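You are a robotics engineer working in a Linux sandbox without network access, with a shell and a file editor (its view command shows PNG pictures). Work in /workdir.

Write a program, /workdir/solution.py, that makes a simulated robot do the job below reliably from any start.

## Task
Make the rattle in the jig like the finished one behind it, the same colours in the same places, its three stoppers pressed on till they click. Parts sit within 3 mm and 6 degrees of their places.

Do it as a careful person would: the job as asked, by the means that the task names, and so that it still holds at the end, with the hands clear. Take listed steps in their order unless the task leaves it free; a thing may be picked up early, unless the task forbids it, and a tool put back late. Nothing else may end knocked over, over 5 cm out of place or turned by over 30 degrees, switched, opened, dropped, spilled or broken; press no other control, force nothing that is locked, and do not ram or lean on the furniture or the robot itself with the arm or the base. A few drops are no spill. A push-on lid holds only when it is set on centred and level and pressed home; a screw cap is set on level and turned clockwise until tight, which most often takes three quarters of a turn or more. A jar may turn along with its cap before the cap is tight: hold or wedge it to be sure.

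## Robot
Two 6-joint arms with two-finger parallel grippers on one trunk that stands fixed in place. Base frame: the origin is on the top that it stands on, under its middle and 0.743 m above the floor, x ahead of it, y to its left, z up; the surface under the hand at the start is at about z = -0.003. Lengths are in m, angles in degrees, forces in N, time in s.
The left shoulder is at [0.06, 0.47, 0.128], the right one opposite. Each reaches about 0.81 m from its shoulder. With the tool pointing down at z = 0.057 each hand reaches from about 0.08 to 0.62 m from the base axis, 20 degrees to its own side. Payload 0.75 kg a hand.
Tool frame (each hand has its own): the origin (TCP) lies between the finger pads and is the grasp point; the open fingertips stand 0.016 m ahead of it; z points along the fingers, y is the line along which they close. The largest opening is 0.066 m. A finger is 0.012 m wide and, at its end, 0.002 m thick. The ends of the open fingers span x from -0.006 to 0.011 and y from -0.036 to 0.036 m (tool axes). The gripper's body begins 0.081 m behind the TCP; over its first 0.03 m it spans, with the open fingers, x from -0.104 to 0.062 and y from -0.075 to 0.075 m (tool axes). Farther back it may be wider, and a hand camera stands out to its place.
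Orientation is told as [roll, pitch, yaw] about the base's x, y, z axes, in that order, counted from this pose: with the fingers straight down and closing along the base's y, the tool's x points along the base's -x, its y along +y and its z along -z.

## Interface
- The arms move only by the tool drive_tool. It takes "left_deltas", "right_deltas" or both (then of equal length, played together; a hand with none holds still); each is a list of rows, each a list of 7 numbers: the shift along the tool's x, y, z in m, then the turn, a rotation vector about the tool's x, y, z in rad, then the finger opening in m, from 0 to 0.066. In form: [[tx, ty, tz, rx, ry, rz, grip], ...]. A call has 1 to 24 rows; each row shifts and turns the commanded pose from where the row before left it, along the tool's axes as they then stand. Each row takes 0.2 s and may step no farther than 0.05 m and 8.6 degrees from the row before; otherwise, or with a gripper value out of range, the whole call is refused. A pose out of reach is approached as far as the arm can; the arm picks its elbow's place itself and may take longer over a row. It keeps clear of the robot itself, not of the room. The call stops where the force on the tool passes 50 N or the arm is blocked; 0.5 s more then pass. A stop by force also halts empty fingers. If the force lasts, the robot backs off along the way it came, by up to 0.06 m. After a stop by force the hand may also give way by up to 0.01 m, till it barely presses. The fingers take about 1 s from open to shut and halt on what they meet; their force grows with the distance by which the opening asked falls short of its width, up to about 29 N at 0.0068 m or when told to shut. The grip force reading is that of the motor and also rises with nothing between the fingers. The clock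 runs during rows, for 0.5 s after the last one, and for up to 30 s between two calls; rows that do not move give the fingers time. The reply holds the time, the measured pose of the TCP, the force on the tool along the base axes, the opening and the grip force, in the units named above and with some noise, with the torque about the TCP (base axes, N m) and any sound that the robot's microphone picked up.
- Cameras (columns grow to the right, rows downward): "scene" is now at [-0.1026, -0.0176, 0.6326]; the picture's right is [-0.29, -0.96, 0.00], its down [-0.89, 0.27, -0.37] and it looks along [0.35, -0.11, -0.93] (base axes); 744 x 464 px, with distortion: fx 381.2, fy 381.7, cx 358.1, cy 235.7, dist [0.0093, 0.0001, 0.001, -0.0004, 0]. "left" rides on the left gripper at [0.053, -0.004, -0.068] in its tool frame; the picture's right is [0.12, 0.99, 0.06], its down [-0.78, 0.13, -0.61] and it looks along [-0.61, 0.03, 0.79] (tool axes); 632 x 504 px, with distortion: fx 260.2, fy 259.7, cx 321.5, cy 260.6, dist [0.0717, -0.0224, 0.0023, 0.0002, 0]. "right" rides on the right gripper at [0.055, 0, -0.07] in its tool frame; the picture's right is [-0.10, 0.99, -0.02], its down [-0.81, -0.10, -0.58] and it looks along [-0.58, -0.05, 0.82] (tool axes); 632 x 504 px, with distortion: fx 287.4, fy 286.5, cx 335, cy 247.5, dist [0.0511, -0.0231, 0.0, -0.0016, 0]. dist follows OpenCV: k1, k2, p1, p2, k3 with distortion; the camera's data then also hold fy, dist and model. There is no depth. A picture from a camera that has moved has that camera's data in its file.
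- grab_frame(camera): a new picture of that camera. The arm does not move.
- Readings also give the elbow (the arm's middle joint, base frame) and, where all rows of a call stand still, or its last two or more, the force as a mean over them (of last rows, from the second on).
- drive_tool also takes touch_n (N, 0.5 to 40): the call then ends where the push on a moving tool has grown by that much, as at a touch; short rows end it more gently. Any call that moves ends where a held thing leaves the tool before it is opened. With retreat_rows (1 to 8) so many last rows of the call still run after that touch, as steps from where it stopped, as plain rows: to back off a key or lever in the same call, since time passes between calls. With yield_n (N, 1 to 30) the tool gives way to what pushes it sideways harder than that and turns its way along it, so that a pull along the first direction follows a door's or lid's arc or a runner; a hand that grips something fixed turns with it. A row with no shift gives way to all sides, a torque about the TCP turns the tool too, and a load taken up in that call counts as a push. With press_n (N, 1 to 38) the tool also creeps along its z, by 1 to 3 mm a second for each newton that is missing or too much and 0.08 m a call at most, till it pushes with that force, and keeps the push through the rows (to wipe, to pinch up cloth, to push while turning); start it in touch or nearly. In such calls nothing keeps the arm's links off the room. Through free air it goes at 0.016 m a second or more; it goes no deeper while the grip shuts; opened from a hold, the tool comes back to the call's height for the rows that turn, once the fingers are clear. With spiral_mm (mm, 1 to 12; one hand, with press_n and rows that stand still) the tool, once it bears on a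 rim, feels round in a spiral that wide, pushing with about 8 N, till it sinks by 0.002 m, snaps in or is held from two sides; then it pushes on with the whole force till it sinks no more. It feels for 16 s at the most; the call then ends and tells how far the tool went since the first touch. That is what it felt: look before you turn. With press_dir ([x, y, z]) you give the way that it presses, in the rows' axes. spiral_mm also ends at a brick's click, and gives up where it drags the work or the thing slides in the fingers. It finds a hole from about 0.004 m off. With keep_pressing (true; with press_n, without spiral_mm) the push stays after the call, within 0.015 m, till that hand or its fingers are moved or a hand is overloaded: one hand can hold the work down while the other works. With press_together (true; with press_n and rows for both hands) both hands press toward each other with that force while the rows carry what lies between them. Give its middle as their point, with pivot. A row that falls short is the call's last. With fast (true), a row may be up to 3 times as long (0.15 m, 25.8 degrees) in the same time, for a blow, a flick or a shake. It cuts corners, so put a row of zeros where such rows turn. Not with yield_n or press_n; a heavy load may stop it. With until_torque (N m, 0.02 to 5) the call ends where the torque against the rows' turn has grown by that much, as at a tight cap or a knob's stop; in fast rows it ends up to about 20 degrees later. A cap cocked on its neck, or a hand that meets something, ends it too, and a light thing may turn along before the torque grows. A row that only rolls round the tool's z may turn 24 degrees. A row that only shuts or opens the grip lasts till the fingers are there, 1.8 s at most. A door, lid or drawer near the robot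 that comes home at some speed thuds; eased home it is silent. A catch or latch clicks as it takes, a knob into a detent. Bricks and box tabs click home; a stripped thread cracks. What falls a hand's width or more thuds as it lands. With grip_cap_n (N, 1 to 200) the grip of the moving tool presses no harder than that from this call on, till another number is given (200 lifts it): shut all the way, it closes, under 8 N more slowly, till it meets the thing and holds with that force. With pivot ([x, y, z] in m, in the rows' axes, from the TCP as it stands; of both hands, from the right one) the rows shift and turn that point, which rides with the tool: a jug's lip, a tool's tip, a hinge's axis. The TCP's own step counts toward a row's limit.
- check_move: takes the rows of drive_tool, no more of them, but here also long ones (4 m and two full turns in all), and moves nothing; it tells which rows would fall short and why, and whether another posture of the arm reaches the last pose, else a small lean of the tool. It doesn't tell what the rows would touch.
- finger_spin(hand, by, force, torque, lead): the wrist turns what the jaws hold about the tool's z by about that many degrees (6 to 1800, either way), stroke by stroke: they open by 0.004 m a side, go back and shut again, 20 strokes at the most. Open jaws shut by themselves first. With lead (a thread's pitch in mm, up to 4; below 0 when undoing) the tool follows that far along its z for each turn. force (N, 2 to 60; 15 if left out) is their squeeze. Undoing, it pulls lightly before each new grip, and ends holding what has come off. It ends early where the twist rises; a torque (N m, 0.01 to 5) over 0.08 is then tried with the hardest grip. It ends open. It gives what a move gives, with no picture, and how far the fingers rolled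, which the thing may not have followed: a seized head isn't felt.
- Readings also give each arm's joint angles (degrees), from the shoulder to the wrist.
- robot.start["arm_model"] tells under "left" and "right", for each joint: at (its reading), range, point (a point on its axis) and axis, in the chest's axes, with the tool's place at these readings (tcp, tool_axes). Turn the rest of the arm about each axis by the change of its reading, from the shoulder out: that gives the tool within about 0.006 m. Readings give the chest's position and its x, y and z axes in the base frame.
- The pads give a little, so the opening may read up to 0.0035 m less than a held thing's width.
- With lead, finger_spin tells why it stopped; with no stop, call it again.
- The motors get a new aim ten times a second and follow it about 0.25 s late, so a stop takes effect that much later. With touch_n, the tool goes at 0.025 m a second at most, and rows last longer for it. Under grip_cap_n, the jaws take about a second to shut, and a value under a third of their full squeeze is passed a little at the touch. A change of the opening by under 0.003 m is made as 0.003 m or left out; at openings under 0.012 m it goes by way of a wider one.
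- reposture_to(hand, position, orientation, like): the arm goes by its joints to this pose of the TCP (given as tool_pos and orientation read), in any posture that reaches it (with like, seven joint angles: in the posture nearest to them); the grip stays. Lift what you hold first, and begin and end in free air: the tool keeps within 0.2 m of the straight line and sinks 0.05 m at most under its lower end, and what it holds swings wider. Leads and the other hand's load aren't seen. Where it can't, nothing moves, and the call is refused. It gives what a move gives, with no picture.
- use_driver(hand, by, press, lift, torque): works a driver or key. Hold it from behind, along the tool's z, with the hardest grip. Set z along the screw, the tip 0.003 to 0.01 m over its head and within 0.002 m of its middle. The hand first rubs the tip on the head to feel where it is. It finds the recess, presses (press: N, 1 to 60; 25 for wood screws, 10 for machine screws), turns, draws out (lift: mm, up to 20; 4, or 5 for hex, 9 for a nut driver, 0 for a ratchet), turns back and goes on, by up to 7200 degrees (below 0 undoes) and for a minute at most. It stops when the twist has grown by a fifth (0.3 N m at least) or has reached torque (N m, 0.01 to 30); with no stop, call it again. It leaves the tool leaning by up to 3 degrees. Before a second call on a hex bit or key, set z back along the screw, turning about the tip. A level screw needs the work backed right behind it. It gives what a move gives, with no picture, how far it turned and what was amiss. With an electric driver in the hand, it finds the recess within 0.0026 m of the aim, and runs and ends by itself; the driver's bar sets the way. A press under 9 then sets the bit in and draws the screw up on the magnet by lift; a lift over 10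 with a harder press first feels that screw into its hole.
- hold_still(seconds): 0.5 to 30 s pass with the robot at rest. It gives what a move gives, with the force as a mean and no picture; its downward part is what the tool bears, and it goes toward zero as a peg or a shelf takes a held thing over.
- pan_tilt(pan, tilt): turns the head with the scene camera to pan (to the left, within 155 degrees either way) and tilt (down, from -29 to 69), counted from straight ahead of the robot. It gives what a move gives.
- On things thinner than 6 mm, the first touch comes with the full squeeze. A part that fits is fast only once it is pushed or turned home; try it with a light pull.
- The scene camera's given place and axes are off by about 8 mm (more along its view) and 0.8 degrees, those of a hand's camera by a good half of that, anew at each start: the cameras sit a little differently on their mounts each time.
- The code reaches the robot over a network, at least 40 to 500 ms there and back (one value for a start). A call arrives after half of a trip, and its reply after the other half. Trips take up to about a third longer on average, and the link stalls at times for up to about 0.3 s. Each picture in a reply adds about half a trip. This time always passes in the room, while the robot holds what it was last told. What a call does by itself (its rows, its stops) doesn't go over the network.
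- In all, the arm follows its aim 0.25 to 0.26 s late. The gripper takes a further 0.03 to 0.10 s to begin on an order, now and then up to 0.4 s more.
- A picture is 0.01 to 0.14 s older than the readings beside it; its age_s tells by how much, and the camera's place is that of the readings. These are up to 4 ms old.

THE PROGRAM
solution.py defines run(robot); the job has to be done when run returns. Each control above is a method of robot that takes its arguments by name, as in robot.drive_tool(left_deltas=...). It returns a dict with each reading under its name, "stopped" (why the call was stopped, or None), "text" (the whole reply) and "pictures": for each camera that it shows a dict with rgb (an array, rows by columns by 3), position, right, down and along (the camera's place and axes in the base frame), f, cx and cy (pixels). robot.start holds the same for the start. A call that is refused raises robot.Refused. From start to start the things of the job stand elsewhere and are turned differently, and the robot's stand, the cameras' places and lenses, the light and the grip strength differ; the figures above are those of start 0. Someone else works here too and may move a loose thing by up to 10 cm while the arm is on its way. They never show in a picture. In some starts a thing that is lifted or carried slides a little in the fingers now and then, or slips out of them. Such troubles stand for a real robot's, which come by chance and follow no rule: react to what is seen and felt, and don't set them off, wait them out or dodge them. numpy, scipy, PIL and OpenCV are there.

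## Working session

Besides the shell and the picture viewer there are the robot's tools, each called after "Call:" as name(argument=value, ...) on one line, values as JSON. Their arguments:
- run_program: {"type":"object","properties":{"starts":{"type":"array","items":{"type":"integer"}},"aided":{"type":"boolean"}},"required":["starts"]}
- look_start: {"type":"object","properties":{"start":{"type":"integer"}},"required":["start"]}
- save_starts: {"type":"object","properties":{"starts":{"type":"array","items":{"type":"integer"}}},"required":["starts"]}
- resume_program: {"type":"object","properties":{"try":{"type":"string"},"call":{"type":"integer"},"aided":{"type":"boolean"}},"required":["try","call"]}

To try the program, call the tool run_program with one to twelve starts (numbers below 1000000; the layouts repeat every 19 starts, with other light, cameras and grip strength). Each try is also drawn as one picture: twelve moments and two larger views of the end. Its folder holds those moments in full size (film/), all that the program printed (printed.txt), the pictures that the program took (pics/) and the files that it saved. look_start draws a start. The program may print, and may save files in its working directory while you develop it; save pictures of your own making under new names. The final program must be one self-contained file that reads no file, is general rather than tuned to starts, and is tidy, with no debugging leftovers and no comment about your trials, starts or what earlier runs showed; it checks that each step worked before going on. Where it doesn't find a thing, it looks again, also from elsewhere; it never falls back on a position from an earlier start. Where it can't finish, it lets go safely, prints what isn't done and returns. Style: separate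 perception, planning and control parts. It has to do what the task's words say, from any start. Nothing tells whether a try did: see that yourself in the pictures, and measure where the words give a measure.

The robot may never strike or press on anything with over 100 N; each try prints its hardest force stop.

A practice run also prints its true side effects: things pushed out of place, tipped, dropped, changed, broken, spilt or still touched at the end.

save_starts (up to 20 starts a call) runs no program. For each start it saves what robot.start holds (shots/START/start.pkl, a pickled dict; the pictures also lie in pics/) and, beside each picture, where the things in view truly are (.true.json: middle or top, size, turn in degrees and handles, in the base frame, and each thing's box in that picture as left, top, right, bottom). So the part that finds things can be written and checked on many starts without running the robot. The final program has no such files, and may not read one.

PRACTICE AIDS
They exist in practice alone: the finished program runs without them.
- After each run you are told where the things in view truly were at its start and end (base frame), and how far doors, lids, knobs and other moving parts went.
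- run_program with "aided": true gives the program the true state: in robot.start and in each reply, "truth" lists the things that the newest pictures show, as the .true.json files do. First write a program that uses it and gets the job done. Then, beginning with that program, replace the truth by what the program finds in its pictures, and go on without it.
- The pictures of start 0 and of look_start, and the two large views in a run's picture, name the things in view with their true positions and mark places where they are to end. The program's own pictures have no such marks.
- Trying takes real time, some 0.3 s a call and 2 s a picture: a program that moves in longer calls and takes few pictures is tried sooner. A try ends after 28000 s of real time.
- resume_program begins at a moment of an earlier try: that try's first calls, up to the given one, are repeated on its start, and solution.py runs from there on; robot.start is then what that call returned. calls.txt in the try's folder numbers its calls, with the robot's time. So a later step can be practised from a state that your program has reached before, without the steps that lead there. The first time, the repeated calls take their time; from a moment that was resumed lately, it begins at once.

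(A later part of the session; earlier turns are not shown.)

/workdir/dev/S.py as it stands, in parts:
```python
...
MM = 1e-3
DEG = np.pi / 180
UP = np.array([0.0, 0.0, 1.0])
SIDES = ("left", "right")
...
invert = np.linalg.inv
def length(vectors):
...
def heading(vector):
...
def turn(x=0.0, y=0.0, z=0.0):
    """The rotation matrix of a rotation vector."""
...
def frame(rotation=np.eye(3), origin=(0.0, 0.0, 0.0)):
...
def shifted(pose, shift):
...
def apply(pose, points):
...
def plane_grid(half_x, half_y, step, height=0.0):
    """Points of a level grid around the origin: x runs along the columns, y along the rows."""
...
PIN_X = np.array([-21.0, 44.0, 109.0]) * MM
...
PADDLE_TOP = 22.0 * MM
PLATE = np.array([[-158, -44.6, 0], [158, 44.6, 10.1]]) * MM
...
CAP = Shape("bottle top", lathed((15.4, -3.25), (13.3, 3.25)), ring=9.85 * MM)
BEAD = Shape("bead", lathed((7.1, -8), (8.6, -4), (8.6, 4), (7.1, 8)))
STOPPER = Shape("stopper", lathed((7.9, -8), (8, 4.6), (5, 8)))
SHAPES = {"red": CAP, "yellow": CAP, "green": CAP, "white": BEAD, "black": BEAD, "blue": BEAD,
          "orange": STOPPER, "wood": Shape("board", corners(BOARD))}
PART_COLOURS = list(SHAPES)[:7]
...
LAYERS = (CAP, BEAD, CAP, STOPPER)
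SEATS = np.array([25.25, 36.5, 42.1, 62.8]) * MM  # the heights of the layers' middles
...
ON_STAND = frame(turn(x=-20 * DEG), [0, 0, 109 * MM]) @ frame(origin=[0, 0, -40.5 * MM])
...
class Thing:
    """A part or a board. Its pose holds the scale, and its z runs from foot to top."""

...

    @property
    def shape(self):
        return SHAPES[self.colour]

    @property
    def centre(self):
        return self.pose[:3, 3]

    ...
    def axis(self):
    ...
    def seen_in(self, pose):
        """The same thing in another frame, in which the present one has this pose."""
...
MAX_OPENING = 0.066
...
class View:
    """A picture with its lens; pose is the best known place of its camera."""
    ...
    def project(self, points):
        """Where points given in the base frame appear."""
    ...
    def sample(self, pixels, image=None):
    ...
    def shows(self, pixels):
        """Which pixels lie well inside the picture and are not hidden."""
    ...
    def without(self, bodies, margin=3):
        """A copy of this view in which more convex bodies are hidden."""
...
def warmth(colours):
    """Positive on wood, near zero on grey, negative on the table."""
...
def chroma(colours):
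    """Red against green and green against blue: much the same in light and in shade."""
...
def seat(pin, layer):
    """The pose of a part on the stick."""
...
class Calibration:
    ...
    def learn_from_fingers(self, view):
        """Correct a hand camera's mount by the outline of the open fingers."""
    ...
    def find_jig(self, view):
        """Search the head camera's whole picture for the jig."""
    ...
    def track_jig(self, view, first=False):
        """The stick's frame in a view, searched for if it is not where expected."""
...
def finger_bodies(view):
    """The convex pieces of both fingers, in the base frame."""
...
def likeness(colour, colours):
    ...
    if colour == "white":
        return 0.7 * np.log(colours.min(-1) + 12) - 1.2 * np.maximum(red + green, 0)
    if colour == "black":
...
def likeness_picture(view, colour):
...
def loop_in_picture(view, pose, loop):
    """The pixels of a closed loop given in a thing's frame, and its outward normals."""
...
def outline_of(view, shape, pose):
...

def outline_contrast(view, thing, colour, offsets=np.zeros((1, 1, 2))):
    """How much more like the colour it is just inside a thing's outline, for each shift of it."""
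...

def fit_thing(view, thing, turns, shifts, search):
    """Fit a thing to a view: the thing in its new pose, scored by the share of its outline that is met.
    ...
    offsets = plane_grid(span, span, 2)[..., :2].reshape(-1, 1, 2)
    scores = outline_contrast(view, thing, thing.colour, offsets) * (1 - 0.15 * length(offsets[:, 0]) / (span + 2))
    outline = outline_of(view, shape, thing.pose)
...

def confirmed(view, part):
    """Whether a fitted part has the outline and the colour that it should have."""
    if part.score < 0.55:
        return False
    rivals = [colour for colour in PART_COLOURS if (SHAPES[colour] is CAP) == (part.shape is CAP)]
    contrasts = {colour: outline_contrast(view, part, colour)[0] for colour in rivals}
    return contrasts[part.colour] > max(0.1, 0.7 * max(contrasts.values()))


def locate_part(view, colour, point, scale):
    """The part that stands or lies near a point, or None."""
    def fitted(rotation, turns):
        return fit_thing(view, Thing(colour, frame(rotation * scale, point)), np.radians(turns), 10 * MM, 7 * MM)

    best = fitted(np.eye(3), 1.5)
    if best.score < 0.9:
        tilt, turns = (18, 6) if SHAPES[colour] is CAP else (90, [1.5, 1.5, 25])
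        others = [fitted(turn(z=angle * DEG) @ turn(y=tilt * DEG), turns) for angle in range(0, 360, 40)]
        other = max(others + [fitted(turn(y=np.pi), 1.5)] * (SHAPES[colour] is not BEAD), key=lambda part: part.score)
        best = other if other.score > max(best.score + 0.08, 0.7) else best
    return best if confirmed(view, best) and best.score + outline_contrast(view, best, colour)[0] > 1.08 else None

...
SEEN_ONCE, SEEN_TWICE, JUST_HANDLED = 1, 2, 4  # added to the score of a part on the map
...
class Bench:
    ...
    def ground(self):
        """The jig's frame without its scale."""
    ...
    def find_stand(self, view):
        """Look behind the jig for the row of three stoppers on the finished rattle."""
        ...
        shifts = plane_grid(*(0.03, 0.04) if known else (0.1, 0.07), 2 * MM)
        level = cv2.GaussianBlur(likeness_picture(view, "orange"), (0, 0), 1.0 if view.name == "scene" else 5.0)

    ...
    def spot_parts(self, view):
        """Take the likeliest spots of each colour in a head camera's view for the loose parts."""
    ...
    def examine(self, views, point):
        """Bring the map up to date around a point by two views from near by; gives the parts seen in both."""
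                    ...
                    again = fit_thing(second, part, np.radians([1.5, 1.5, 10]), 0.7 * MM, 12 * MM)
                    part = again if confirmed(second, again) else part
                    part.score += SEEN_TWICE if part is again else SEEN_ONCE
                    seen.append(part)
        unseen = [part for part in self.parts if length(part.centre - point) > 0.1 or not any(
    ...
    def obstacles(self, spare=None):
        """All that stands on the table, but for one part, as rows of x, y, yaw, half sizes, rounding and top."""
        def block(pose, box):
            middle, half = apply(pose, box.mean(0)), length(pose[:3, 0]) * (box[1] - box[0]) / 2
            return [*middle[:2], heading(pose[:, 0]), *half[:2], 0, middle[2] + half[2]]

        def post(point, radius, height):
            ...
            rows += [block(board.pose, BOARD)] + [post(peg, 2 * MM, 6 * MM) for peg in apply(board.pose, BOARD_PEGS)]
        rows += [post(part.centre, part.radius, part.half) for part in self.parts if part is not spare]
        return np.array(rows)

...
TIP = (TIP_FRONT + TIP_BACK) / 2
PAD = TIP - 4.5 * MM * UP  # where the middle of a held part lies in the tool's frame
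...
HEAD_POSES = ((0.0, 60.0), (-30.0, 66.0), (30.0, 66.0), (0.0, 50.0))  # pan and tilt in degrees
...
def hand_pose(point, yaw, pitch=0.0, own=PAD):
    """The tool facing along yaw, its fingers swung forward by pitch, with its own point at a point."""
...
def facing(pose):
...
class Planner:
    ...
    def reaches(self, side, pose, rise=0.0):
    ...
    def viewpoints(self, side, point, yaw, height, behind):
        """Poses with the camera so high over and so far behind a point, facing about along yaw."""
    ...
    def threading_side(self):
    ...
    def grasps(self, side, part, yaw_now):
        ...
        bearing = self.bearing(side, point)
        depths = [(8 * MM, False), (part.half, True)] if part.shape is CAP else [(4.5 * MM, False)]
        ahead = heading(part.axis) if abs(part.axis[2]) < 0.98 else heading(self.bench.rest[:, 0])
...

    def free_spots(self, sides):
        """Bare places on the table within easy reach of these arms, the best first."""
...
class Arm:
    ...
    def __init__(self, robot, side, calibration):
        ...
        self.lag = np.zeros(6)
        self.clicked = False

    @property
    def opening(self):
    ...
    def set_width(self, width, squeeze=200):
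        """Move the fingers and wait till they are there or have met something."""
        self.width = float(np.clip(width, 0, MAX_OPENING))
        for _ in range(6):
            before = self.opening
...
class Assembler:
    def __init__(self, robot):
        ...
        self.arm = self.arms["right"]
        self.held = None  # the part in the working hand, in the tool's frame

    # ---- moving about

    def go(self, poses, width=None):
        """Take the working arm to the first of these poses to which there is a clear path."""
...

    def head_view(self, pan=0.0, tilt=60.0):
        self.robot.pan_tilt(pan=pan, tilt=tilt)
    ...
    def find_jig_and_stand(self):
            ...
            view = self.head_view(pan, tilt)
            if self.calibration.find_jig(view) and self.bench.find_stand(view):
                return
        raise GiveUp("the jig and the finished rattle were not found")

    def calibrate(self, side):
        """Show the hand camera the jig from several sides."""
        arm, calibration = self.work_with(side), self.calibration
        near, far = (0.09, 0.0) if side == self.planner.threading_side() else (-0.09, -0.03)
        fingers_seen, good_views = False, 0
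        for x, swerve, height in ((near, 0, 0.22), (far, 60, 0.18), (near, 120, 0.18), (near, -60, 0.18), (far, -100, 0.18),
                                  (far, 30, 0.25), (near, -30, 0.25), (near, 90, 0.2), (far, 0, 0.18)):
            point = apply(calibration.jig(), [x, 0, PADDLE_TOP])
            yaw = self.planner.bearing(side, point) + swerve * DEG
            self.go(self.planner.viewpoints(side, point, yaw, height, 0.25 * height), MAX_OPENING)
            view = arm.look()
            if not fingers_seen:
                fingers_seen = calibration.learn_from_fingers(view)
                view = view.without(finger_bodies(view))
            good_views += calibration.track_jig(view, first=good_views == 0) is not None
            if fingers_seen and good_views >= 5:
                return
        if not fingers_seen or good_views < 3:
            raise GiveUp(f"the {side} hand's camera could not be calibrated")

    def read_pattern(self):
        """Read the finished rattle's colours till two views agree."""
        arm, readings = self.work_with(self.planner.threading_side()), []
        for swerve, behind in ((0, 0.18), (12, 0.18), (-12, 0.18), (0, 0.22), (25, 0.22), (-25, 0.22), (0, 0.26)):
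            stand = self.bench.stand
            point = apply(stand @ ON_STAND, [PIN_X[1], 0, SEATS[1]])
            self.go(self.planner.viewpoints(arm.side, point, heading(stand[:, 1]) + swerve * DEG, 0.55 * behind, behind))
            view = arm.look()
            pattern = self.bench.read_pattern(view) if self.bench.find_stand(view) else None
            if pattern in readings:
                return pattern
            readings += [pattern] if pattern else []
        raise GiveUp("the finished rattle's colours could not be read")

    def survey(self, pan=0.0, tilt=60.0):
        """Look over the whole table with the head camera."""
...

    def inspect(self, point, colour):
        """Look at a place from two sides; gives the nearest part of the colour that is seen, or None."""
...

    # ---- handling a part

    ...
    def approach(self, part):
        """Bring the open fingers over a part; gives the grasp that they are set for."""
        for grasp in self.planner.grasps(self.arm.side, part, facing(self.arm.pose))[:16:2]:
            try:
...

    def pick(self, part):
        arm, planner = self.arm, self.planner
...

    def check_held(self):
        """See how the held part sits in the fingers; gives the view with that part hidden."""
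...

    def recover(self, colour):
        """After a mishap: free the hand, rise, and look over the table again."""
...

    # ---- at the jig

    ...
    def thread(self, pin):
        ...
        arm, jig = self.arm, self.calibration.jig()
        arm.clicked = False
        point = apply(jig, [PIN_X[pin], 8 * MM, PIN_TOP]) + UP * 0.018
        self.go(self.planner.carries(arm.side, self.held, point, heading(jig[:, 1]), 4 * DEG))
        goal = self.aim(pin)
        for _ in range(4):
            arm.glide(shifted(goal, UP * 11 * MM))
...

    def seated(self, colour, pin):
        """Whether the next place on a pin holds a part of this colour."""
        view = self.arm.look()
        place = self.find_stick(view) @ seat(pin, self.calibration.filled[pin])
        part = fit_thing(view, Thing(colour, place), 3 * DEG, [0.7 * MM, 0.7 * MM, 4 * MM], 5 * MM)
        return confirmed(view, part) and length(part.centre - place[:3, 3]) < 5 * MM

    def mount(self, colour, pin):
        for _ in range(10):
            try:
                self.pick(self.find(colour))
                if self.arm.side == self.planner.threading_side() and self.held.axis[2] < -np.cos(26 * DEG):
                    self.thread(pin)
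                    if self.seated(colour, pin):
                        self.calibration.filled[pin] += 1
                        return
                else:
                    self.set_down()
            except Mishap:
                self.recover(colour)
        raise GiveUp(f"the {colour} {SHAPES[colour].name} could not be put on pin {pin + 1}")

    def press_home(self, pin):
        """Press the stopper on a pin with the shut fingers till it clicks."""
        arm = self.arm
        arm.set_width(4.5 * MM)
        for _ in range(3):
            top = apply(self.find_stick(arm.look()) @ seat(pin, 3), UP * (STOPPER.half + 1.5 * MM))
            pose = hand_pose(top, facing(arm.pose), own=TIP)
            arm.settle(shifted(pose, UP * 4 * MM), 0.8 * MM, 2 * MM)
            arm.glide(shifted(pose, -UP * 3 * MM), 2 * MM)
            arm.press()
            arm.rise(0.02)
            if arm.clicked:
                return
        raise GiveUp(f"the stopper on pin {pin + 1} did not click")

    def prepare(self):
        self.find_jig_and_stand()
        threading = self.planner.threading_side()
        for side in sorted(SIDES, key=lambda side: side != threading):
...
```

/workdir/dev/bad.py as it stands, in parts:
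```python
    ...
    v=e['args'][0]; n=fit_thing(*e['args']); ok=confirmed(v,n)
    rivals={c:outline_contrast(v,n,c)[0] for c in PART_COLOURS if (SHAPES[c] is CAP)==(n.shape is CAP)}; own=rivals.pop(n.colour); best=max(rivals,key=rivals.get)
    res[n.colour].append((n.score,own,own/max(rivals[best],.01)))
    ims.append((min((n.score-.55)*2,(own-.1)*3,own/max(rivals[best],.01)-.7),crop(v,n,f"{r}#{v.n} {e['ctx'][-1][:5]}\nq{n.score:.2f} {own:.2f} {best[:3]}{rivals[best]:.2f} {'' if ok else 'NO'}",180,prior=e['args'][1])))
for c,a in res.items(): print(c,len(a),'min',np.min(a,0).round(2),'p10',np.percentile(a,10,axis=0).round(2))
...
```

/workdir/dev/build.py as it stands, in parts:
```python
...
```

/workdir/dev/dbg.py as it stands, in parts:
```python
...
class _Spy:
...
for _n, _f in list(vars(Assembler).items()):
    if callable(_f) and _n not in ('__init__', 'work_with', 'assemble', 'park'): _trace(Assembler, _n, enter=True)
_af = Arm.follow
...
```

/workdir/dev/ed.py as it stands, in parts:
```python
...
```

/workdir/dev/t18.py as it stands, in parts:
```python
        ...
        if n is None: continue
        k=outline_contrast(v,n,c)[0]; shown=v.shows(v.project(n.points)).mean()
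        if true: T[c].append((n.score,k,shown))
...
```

```bash
cd /workdir && python3 - <<'E'
import sys; sys.path.insert(0,'dev')
from ed import *
sub('34','- 1.2 * np.maximum(red + green, 0)','- 0.8 * np.maximum(red + green, 0)')
between('34','def outline_contrast(','def fit_thing(','''def outline_contrast(view, thing, offsets=np.zeros((1, 1, 2))):
    """How much more like a thing it looks just inside its outline than outside, for each shift of it."""
    pixels, normals = loop_in_picture(view, thing.pose, outline_of(view, thing.shape, thing.pose))
    level = likeness_picture(view, thing.colour)
    inside, outside = (view.sample(pixels + offsets + way * normals, level) for way in (-3, 3))
    shown = view.shows(pixels + offsets)
    return (np.clip(inside - outside, -0.5, 0.5) * shown).sum(1) / np.maximum(shown.sum(1), 0.6 * len(pixels))


''')
sub('34','outline_contrast(view, thing, thing.colour, offsets)','outline_contrast(view, thing, offsets)')
between('34','def confirmed(','def locate_part(','''def confirmed(view, part):
    """Whether a known part is where it has been fitted."""
    return part.score > 0.5 and outline_contrast(view, part)[0] > 0.04


def recognised(view, part):
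    """How surely a fitted outline is a part of its colour: from 0.7 to 1, or else 0."""
    pixels = view.project(apply(part.pose, outline_of(view, part.shape, part.pose)))
    inside = np.vstack([pixels + share * (pixels.mean(0) - pixels) for share in (0.15, 0.35, 0.55)])
    sureness = (part.score + outline_contrast(view, part)[0]) / 1.5
    if sureness < 0.7 or not view.shows(inside).any():
        return 0
    hue = warmth(np.median(view.sample(inside[view.shows(inside)]), 0))
    bluer_than_table = np.percentile(warmth(view.rgb[::4, ::4]), 15) - 0.05
    low, high = {"blue": (-1, bluer_than_table), "black": (bluer_than_table, 0.2), "white": (-0.17, 0.17),
                 "orange": (0.3, 1)}.get(part.colour, (-1, 1))
    return sureness * (low < hue < high)


''')
sub('34','return best if confirmed(view, best) and best.score + outline_contrast(view, best, colour)[0] > 1.08 else None','''best.score = recognised(view, best)
    return best if best.score else None''')
sub('36','''                    part = again if confirmed(second, again) else part
                    part.score += SEEN_TWICE if part is again else SEEN_ONCE
                    seen.append(part)''','''                    sureness = recognised(second, again)
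                    again.score, part.score = SEEN_TWICE + (part.score + sureness) / 2, SEEN_ONCE + part.score
                    seen.append(again if sureness else part)''')
sub('36','''        rows += [post(part.centre, part.radius, part.half) for part in self.parts if part is not spare]''','''        rows += [post(part.centre, part.radius, part.half) for part in self.parts if part is not spare
                 and (part.score > SEEN_TWICE or (abs(apply(invert(jig), part.centre)) > PLATE[1])[:2].any())]''')
sub('36','''rounding and top."""''','''rounding and top.

        A doubtful spot on the jig is taken for a piece of the jig.
        """''')
sub('40','''        depths = [(8 * MM, False), (part.half, True)] if part.shape is CAP else [(4.5 * MM, False)]''','''        depths = [(6.5 * MM, False), (part.half, True)] if part.shape is CAP else [(4.5 * MM, False)]''')
sub('40','''    def free_spots(self, sides):''','''    def sweep(self, shape):
        """Places to look at all over the table, those near where such parts are kept first."""
        points = plane_grid(0.51, 0.17, 0.17, 14 * MM).reshape(-1, 3)
        return apply(self.bench.ground, points[np.argsort(length(points - [-0.3 if shape is CAP else 0.3, 0, 0]))])

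    def free_spots(self, sides):''')
sub('60','''        self.held = None  # the part in the working hand, in the tool's frame
''','''        self.held = None  # the part in the working hand, in the tool's frame
        self.unchecked = False  # whether a part has been at a pin since that pin was last looked at
        self.mishaps = 0
        self.pattern = None
''')
sub('60','''    def head_view(''','''    def hand_view(self, point, yaw, height, behind):
        """A view of a point by the working hand, or None if the hand cannot get there."""
        try:
            self.go(self.planner.viewpoints(self.arm.side, point, yaw, height, behind), MAX_OPENING)
        except NoWay:
            return None
        return self.arm.look()

    def head_view(''')
between('60','''            if self.calibration.find_jig(view) and self.bench.find_stand(view):''','    def survey(','''            if self.calibration.find_jig(view) and self.bench.find_stand(view):
                return True
        return False

    def calibrate(self, side):
        """Show a hand's camera the jig from several sides."""
        self.work_with(side)
        calibration = self.calibration
        near, far = (0.09, 0.0) if side == self.planner.threading_side() else (-0.09, -0.03)
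        fingers_seen, good_views = False, 0
        for x, swerve, height in ((near, 0, 0.22), (far, 60, 0.18), (near, 120, 0.18), (near, -60, 0.18), (far, -100, 0.18),
                                  (far, 30, 0.25), (near, -30, 0.25), (near, 90, 0.2), (far, 0, 0.18)):
            point = apply(calibration.jig(), [x, 0, PADDLE_TOP])
            view = self.hand_view(point, self.planner.bearing(side, point) + swerve * DEG, height, 0.25 * height)
            if view is None:
                continue
            if not fingers_seen:
                fingers_seen = calibration.learn_from_fingers(view)
                view = view.without(finger_bodies(view))
            good_views += calibration.track_jig(view, first=good_views == 0) is not None
            if fingers_seen and good_views >= 5:
                break
        return fingers_seen and good_views >= 3

    def read_pattern(self):
        """Read the finished rattle's colours till two views agree."""
        self.work_with(self.planner.threading_side())
        readings = []
        for swerve, behind in ((0, 0.18), (12, 0.18), (-12, 0.18), (0, 0.22), (25, 0.22), (-25, 0.22), (0, 0.26)):
            stand = self.bench.stand
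            point = apply(stand @ ON_STAND, [PIN_X[1], 0, SEATS[1]])
            view = self.hand_view(point, heading(stand[:, 1]) + swerve * DEG, 0.55 * behind, behind)
            self.pattern = self.bench.read_pattern(view) if view and self.bench.find_stand(view) else None
            if self.pattern and self.pattern in readings:
                return True
            readings.append(self.pattern)
        return False

''')
between('60','    def inspect(','    # ---- handling a part','''    def inspect(self, point):
        """Look at a place from two sides; gives the parts that are seen there."""
        self.work_with(self.planner.side_for(point))
        bearing = self.planner.bearing(self.arm.side, point)
        views = [self.hand_view(point + turn(z=bearing) @ [0, aside, 0], bearing + self.variation, 0.135, 0.02)
                 for aside in (0.04, -0.04)]
        return self.bench.examine(views, point) if all(views) else []

    def follow_leads(self, colour):
        """Visit the places where the map has a part of this colour; gives the first that is there, or None."""
        for _ in range(6):
            leads = [part for part in self.bench.parts if part.colour == colour]
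            if not leads:
                break
            lead = max(leads, key=lambda part: part.score)
            for part in sorted(self.inspect(lead.centre), key=lambda part: length(part.centre - lead.centre)):
                if (part.colour == colour and length(part.centre - lead.centre) < 0.03
                        and self.planner.side_for(part.centre, self.arm.side) == self.arm.side):
                    return part
            self.bench.parts = [part for part in self.bench.parts if part is not lead]
        return None

    def find(self, colour):
        """A loose part of this colour, freshly seen by the hand that is to take it."""
        searches = [functools.partial(self.survey, *angles) for angles in HEAD_POSES]
        searches += [functools.partial(self.inspect, point) for point in self.planner.sweep(SHAPES[colour])]
        for search in searches:
            part = self.follow_leads(colour)
            if part is not None:
                part.score = JUST_HANDLED
                return part
            self.mishaps += 1
            search()
        raise GiveUp(f"no {colour} {SHAPES[colour].name} was found")

''')
sub('60','''    # ---- moving about
''','''    @property
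    def variation(self):
        """An angle that changes with each mishap, so that a step is not tried the same way again."""
        return (0, 35, -35, 70, -70)[self.mishaps % 5] * DEG

    # ---- moving about
''')
sub('60','facing(self.arm.pose))[:16:2]','facing(self.arm.pose) + self.variation)[:16:2]')
between('60','    def pick(self, part):','    def check_held(','''    def straddle(self, part, grasp):
        """Lower the open fingers around a part, evenly on both sides; gives the part as last seen."""
        arm, planner = self.arm, self.planner

        def pose_for(seen):
            return shifted(grasp.pose, planner.grip_point(seen) - planner.grip_point(part))

        near = self.sight(part, 8 * MM)
        arm.settle(shifted(pose_for(near), UP * 15 * MM), 1 * MM, 3 * MM)
        arm.glide(shifted(pose_for(near), -UP * 12 * MM * grasp.pinch), 4 * MM)
        for _ in range(4):
            near = self.sight(near, 4 * MM)
            miss = apply(invert(arm.pose) @ pose_for(near), PAD) - PAD
            if grasp.pinch or (abs(miss) < np.array([1.5, 0.7 if part.shape is CAP else 1.2, 1.5]) * MM).all():
                break
            arm.settle(pose_for(near), 0.7 * MM, 1.3 * MM)
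        return near

    def pick(self, part):
        arm = self.arm
        grasp = self.approach(part)
        near = self.straddle(part, grasp)
        for squeeze in PINCH if grasp.pinch else [SQUEEZE[part.shape]]:
            arm.set_width(2 * part.radius - 7 * MM, squeeze)
        if abs(arm.opening - 2 * part.radius) > (5 if grasp.pinch else 3) * MM:
            raise Mishap("the fingers have not closed squarely on the part")
        held = near.seen_in(invert(arm.pose))
        held.pose[1, 3] = 0
        if held.shape is BEAD and held.axis[2] > 0:
            held.pose = held.pose @ frame(turn(y=np.pi))
        self.held = held
        self.bench.parts.remove(part)
        arm.rise(0.04 if grasp.pinch else 0.03)
        self.check_held()

''')
between('60','    def recover(','    # ---- at the jig','''    def recover(self):
        """After a mishap: empty the hand and raise it. A part that it has lost is sought under it first."""
        arm, held = self.arm, self.held
        if held is not None and arm.gripping:
            arm.rise()
            self.set_down()
            return
        self.held = None
        under_hand = [*apply(arm.pose, PAD)[:2], self.calibration.table + 10 * MM]
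        arm.set_width(arm.width + 18 * MM * arm.closed)
        arm.rise()
        if held is not None:
            self.survey()
            self.bench.parts.append(Thing(held.colour, frame(origin=under_hand), JUST_HANDLED))

''')
sub('50','''        self.clicked = False

''','''        self.closed = self.clicked = False

''')
sub('50','''        self.width = float(np.clip(width, 0, MAX_OPENING))
''','''        self.closed = width < self.opening
        self.width = float(np.clip(width, 0, MAX_OPENING))
''')
sub('60','''        arm.clicked = False
''','''        arm.clicked, self.unchecked = False, True
''')
sub('60','''            goal = self.aim(pin)
            if (goal - arm.pose)[2, 3] > 4.5 * MM:''','''            goal = goal if arm.clicked else self.aim(pin)
            if arm.clicked or (goal - arm.pose)[2, 3] > 4.5 * MM:''')
between('60','    def seated(',None,'''    def seated(self, colour, pin):
        """Whether the next place on a pin holds a part of this colour, as seen from here or from aside."""
        jig, place = self.calibration.jig(), seat(pin, self.calibration.filled[pin])
        arm = self.work_with(self.planner.threading_side())
        others = (self.hand_view((jig @ place)[:3, 3], heading(jig[:, 1]) + swerve, 0.13, 0.04) for swerve in (0.4, -0.4))
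        for view in filter(None, itertools.chain([arm.look()], others)):
            stick = self.calibration.track_jig(view) if length((view.pose - jig @ place)[:3, 3]) < 0.22 else None
            if stick is not None:
                part = fit_thing(view, Thing(colour, stick @ place), 3 * DEG, [0.7 * MM, 0.7 * MM, 4 * MM], 5 * MM)
                if confirmed(view, part) and part.score > 0.7 and length(part.centre - (stick @ place)[:3, 3]) < 5 * MM:
                    return True
        return False

    def mount(self, colour, pin):
        """Take a part one stage on, to the threading hand or onto the pin; tells whether it is seated."""
        if not self.unchecked:
            self.pick(self.find(colour))
            if self.arm.side != self.planner.threading_side() or self.held.axis[2] > -np.cos(26 * DEG):
                self.set_down()
                return False
            self.thread(pin)
        seated, self.unchecked = self.seated(colour, pin), False
        self.calibration.filled[pin] += seated
        return seated

    def press_home(self, pin):
        """Press the stopper on a pin with both fingertips; tells whether it has clicked."""
        arm = self.arm
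        if not arm.clicked:
            arm.set_width(4.5 * MM)
            top = apply(self.find_stick(arm.look()) @ seat(pin, 3), UP * (STOPPER.half + 1.5 * MM))
            poses = [hand_pose(top, facing(arm.pose), own=TIP), frame(arm.pose[:3, :3], top) @ frame(origin=-TIP)]
            pose = poses[0] if self.planner.reaches(arm.side, poses[0], 0.03) else poses[1]
            arm.settle(shifted(pose, UP * 4 * MM), 0.8 * MM, 2 * MM)
            arm.glide(shifted(pose, -UP * 3 * MM), 2 * MM)
            arm.press()
            arm.rise(0.02)
        return arm.clicked

    # ---- the whole job

    def insist(self, failure, step, *arguments, times=3):
        """Repeat a step till it tells that it has worked, and put the hand in order after each mishap."""
        self.mishaps, upset = 0, False
        for _ in range(times):
            try:
                if upset:
                    self.recover()
                upset = False
                if step(*arguments):
                    return
            except Mishap:
                self.mishaps, upset = self.mishaps + 1, True
        raise GiveUp(failure)

    def assemble(self):
        self.insist("the jig and the finished rattle were not found", self.find_jig_and_stand)
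        for side in sorted(SIDES, key=lambda side: side != self.planner.threading_side()):
            self.insist(f"the {side} hand's camera could not be calibrated", self.calibrate, side)
        self.insist("the finished rattle's colours could not be read", self.read_pattern)
        for layer, pin in itertools.product(range(4), range(3)):
            colour = self.pattern[pin][layer]
            self.insist(f"the {colour} {LAYERS[layer].name} did not get onto pin {pin + 1}", self.mount, colour, pin, times=20)
            if LAYERS[layer] is STOPPER:
                self.insist(f"the stopper on pin {pin + 1} did not click", self.press_home, pin, times=6)

    def withdraw(self):
        """Leave both hands empty and clear of the work."""
        if self.held is not None or self.arm.closed:
            self.recover()
        self.park(*SIDES)
        return True


def run(robot):
    job = Assembler(robot)
    for stage in (job.assemble, functools.partial(job.insist, "the hands could not be drawn back", job.withdraw)):
        try:
            stage()
        except (GiveUp, robot.Refused) as failure:
            print(f"Not done: {failure}. The three pins hold {job.calibration.filled} of their 4 parts each.")
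''')
s=open('dev/dbg.py').read()
s=s.replace("('__init__', 'work_with', 'assemble', 'park')","('__init__', 'work_with', 'assemble', 'park', 'insist', 'hand_view', 'follow_leads', 'straddle')")
open('dev/dbg.py','w').write(s)
for f in ('t18','bad'):
    s=open(f'dev/{f}.py').read().replace('outline_contrast(v,n,c)[0]; shown','outline_contrast(v,n)[0]; shown')
    s=s.replace("rivals={c:outline_contrast(v,n,c)[0] for c in PART_COLOURS if (SHAPES[c] is CAP)==(n.shape is CAP)}; own=rivals.pop(n.colour); best=max(rivals,key=rivals.get)","own=outline_contrast(v,n)[0]").replace(",own/max(rivals[best],.01)))","))").replace(",own/max(rivals[best],.01)-.7","").replace("{best[:3]}{rivals[best]:.2f} ","")
    open(f'dev/{f}.py','w').write(s)
E
python3 dev/build.py dbg; cd dev; cat > t20.py <<'E'
# head-camera checks on the saved starts
from rec import *
import sys,json
L=pickle.load(open('layouts.pkl','rb'))
for n in map(int,sys.argv[1:]):
    st=pickle.load(open(f'../shots/{n}/start.pkl','rb'))
    class R: start=st
    j=Assembler(R); v=View('scene',st['pictures']['scene']); j.calibration.place(v)
    if not j.calibration.find_jig(v): print(n,'nojig'); continue
    if not j.bench.find_stand(v): print(n,'nostand'); continue
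    lay=L[n%19]; g=lambda s:np.array([t['centre'] for t in lay if t['name']==s][0])
    err=(j.bench.stand[:3,3]-j.bench.ground[:3,3]-g('finished rattle')+g('rattle stick'))[:2]
    j.bench.spot_parts(v); out=[]
    for t in lay:
        c='orange' if t['name']=='stopper' else t['name'].split()[0]
        if c in PART_COLOURS:
            ps=[p for p in j.bench.parts if p.colour==c]; k=[i for i,p in enumerate(ps) if length((p.centre-t['centre'])[:2])<0.035]
            if not k or k[0]>={'orange':3}.get(c,1+(SHAPES[c] is CAP)): out.append(c+(str(k[0]) if k else '-'))
    print(n,int(length(err)*1e3),*out,end=' | ')
E
(python3 t20.py $(seq 0 37) & python3 t18.py 15:14,15:1,15:10,15:6; wait)
```

```text
1700 lines
0 4 white2 orange3 | 1 7 orange- | 2 8 | 3 7 orange3 | 4 4 white2 yellow2 yellow- | 5 27 | 6 4 | 7 2 | 8 64 black- | 9 63 orange3 | 10 4 blue- | 11 56 orange3 | 12 nostand
13 2 | 14 8 black- | 15 10 white2 black- orange3 | 16 97 black- | 17 nostand
18 60 white1 | 19 104 white- blue- | 20 7 | 21 nostand
22 116 white- blue- orange- orange- | 23 1 | 24 4 | 25 6 orange3 | 26 nostand
27 51 black- | 28 4 white2 orange3 | 29 23 white- yellow- black1 green- orange- orange- | 30 54 | 31 55 | 32 102 yellow- | 33 4 red- yellow- yellow- | 34 14 | 35 60 white- black- | 36 nostand
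37 3 white1 | red 26 p5 [0.92 0.45 0.56] p25 [0.97 0.48 1.  ]
yellow 26 p5 [0.79 0.26 0.33] p25 [0.96 0.45 0.82]
green 31 p5 [0.84 0.34 0.4 ] p25 [0.88 0.41 0.72]
white 4 p5 [0.97 0.49 1.  ] p25 [0.98 0.5  1.  ]
black 8 p5 [0.8  0.33 1.  ] p25 [0.92 0.42 1.  ]
blue 10 p5 [0.75 0.36 0.64] p25 [0.85 0.43 1.  ]
orange 31 p5 [0.84 0.38 0.6 ] p25 [0.94 0.46 1.  ]
18
```

View /workdir/dev/v.png

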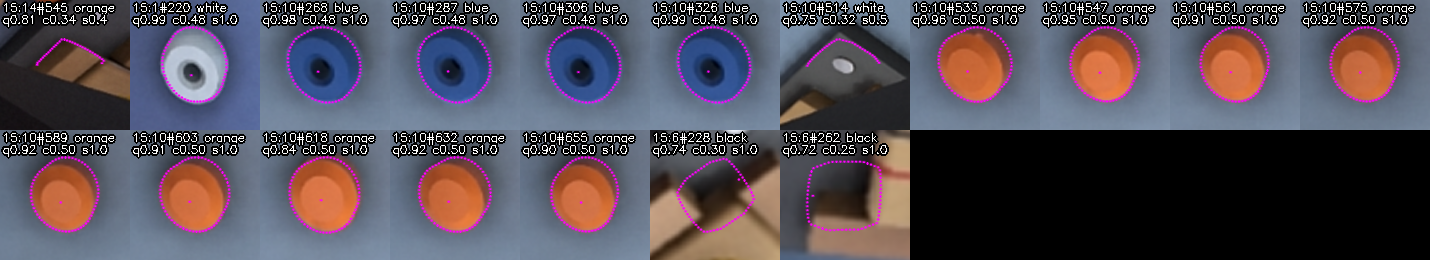

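```bash
cd /workdir/dev; cat > t21.py <<'E'
from rec import *
import sys,S
L=pickle.load(open('layouts.pkl','rb')); new=S.likeness
def old(c,x):
    r,g=np.moveaxis(chroma(x),-1,0); return np.maximum(5*np.minimum(1.5*r,g)-.7,0)
ims=[]
for n in map(int,sys.argv[1:]):
    st=pickle.load(open(f'../shots/{n}/start.pkl','rb'))
    class R: start=st
    j=Assembler(R); v=View('scene',st['pictures']['scene']); j.calibration.place(v); j.calibration.find_jig(v)
    lay=L[n%19]; g=lambda s:np.array([t['centre'] for t in lay if t['name']==s][0]); o=[]
    for f in (old,new):
        S.likeness=f; v.cache={}; j.bench.stand_from_jig=None
        o.append(int(length((j.bench.stand[:3,3]-j.bench.ground[:3,3]-g('finished rattle')+g('rattle stick'))[:2])*1e3) if j.bench.find_stand(v) else '-')
    rel=apply(invert(j.bench.ground),g('finished rattle')-g('rattle stick')+j.bench.ground[:3,3])
    print(n,*o,np.round(rel[:2]*1e3).astype(int) if n<19 else '',end=' | ')
    if n in (5,8,9,11,12,16,17,18,19,21,30,31): ims.append(cv2.resize(cv2.getRectSubPix(v.rgb.astype(np.uint8),(230,130),tuple(map(float,v.project(g('finished rattle')))))[...,::-1],None,fx=1.5,fy=1.5))
cv2.imwrite('v.png',mont(ims,4))
E
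python3 t21.py $(seq 0 37)
```

```text
0 4 4 [  0 231] | 1 8 7 [  9 230] | 2 7 8 [  2 230] | 3 7 7 [  2 231] | 4 4 4 [  1 230] | 5 - 27 [  3 231] | 6 6 4 [  2 230] | 7 2 2 [  1 230] | 8 - 64 [ -9 231] | 9 - 63 [-10 229] | 10 2 4 [ -8 230] | 11 - 56 [ -3 231] | 12 - - [  3 231] | 13 3 2 [  0 231] | 14 - 8 [  6 230] | 15 8 10 [  8 230] | 16 - 97 [  3 230] | 17 - - [  5 230] | 18 - 60 [  0 231] | 19 - 104  | 20 7 7  | 21 - -  | 22 - 116  | 23 - 1  | 24 - 4  | 25 6 6  | 26 - -  | 27 - 51  | 28 - 4  | 29 24 23  | 30 - 54  | 31 - 55  | 32 - 102  | 33 6 4  | 34 14 14  | 35 - 60  | 36 - -  | 37 3 3  | 
```

View /workdir/dev/v.png

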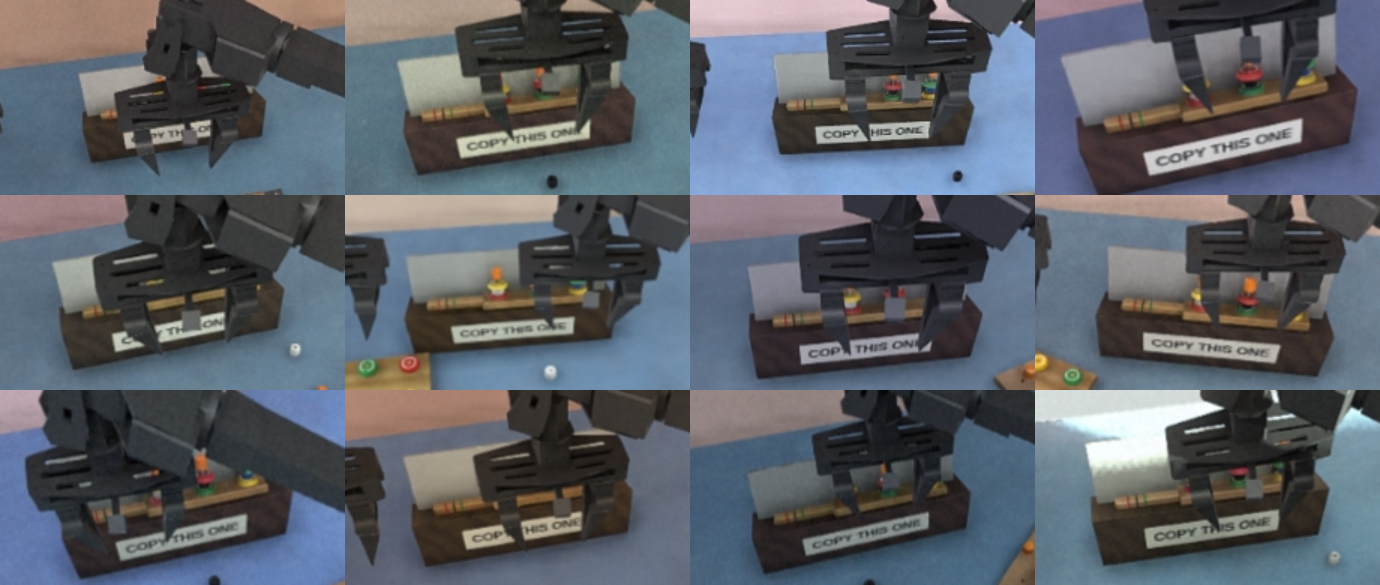

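```bash
cd /workdir && sed -i 's/self\.mishaps/self.setbacks/g; s/changes with each mishap/changes with each setback/' src/60_job.py && python3 - <<'E'
import sys; sys.path.insert(0,'dev')
from ed import *
sub('60','''            self.setbacks += 1
            search()''','''            search()''')
sub('60','''            self.bench.parts = [part for part in self.bench.parts if part is not lead]
''','''            self.bench.parts = [part for part in self.bench.parts if part is not lead]
            self.setbacks += 1
''')
sub('36','''        level = cv2.GaussianBlur(likeness_picture(view, "orange"), (0, 0), 1.0 if view.name == "scene" else 5.0)''','''        beyond_wood = np.maximum(likeness_picture(view, "orange") - 0.9, 0)
        level = cv2.GaussianBlur(beyond_wood, (0, 0), 1.0 if view.name == "scene" else 5.0)''')
E
python3 dev/build.py dbg; cd dev; sed -i "s/,np.round(rel\[:2\]\*1e3).astype(int) if n<19 else ''//" t21.py; python3 t21.py $(seq 0 37)
```

```text
1701 lines
0 4 4 | 1 - 7 | 2 - 8 | 3 - 7 | 4 - - | 5 - - | 6 6 4 | 7 - 2 | 8 - - | 9 - - | 10 - 4 | 11 - - | 12 - - | 13 - 2 | 14 - - | 15 - 10 | 16 - - | 17 - - | 18 - - | 19 - - | 20 - 7 | 21 - - | 22 - - | 23 - 1 | 24 - - | 25 - 6 | 26 - - | 27 - - | 28 - - | 29 - 23 | 30 - - | 31 - - | 32 - - | 33 - 4 | 34 - - | 35 - - | 36 - - | 37 4 3 | 
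```

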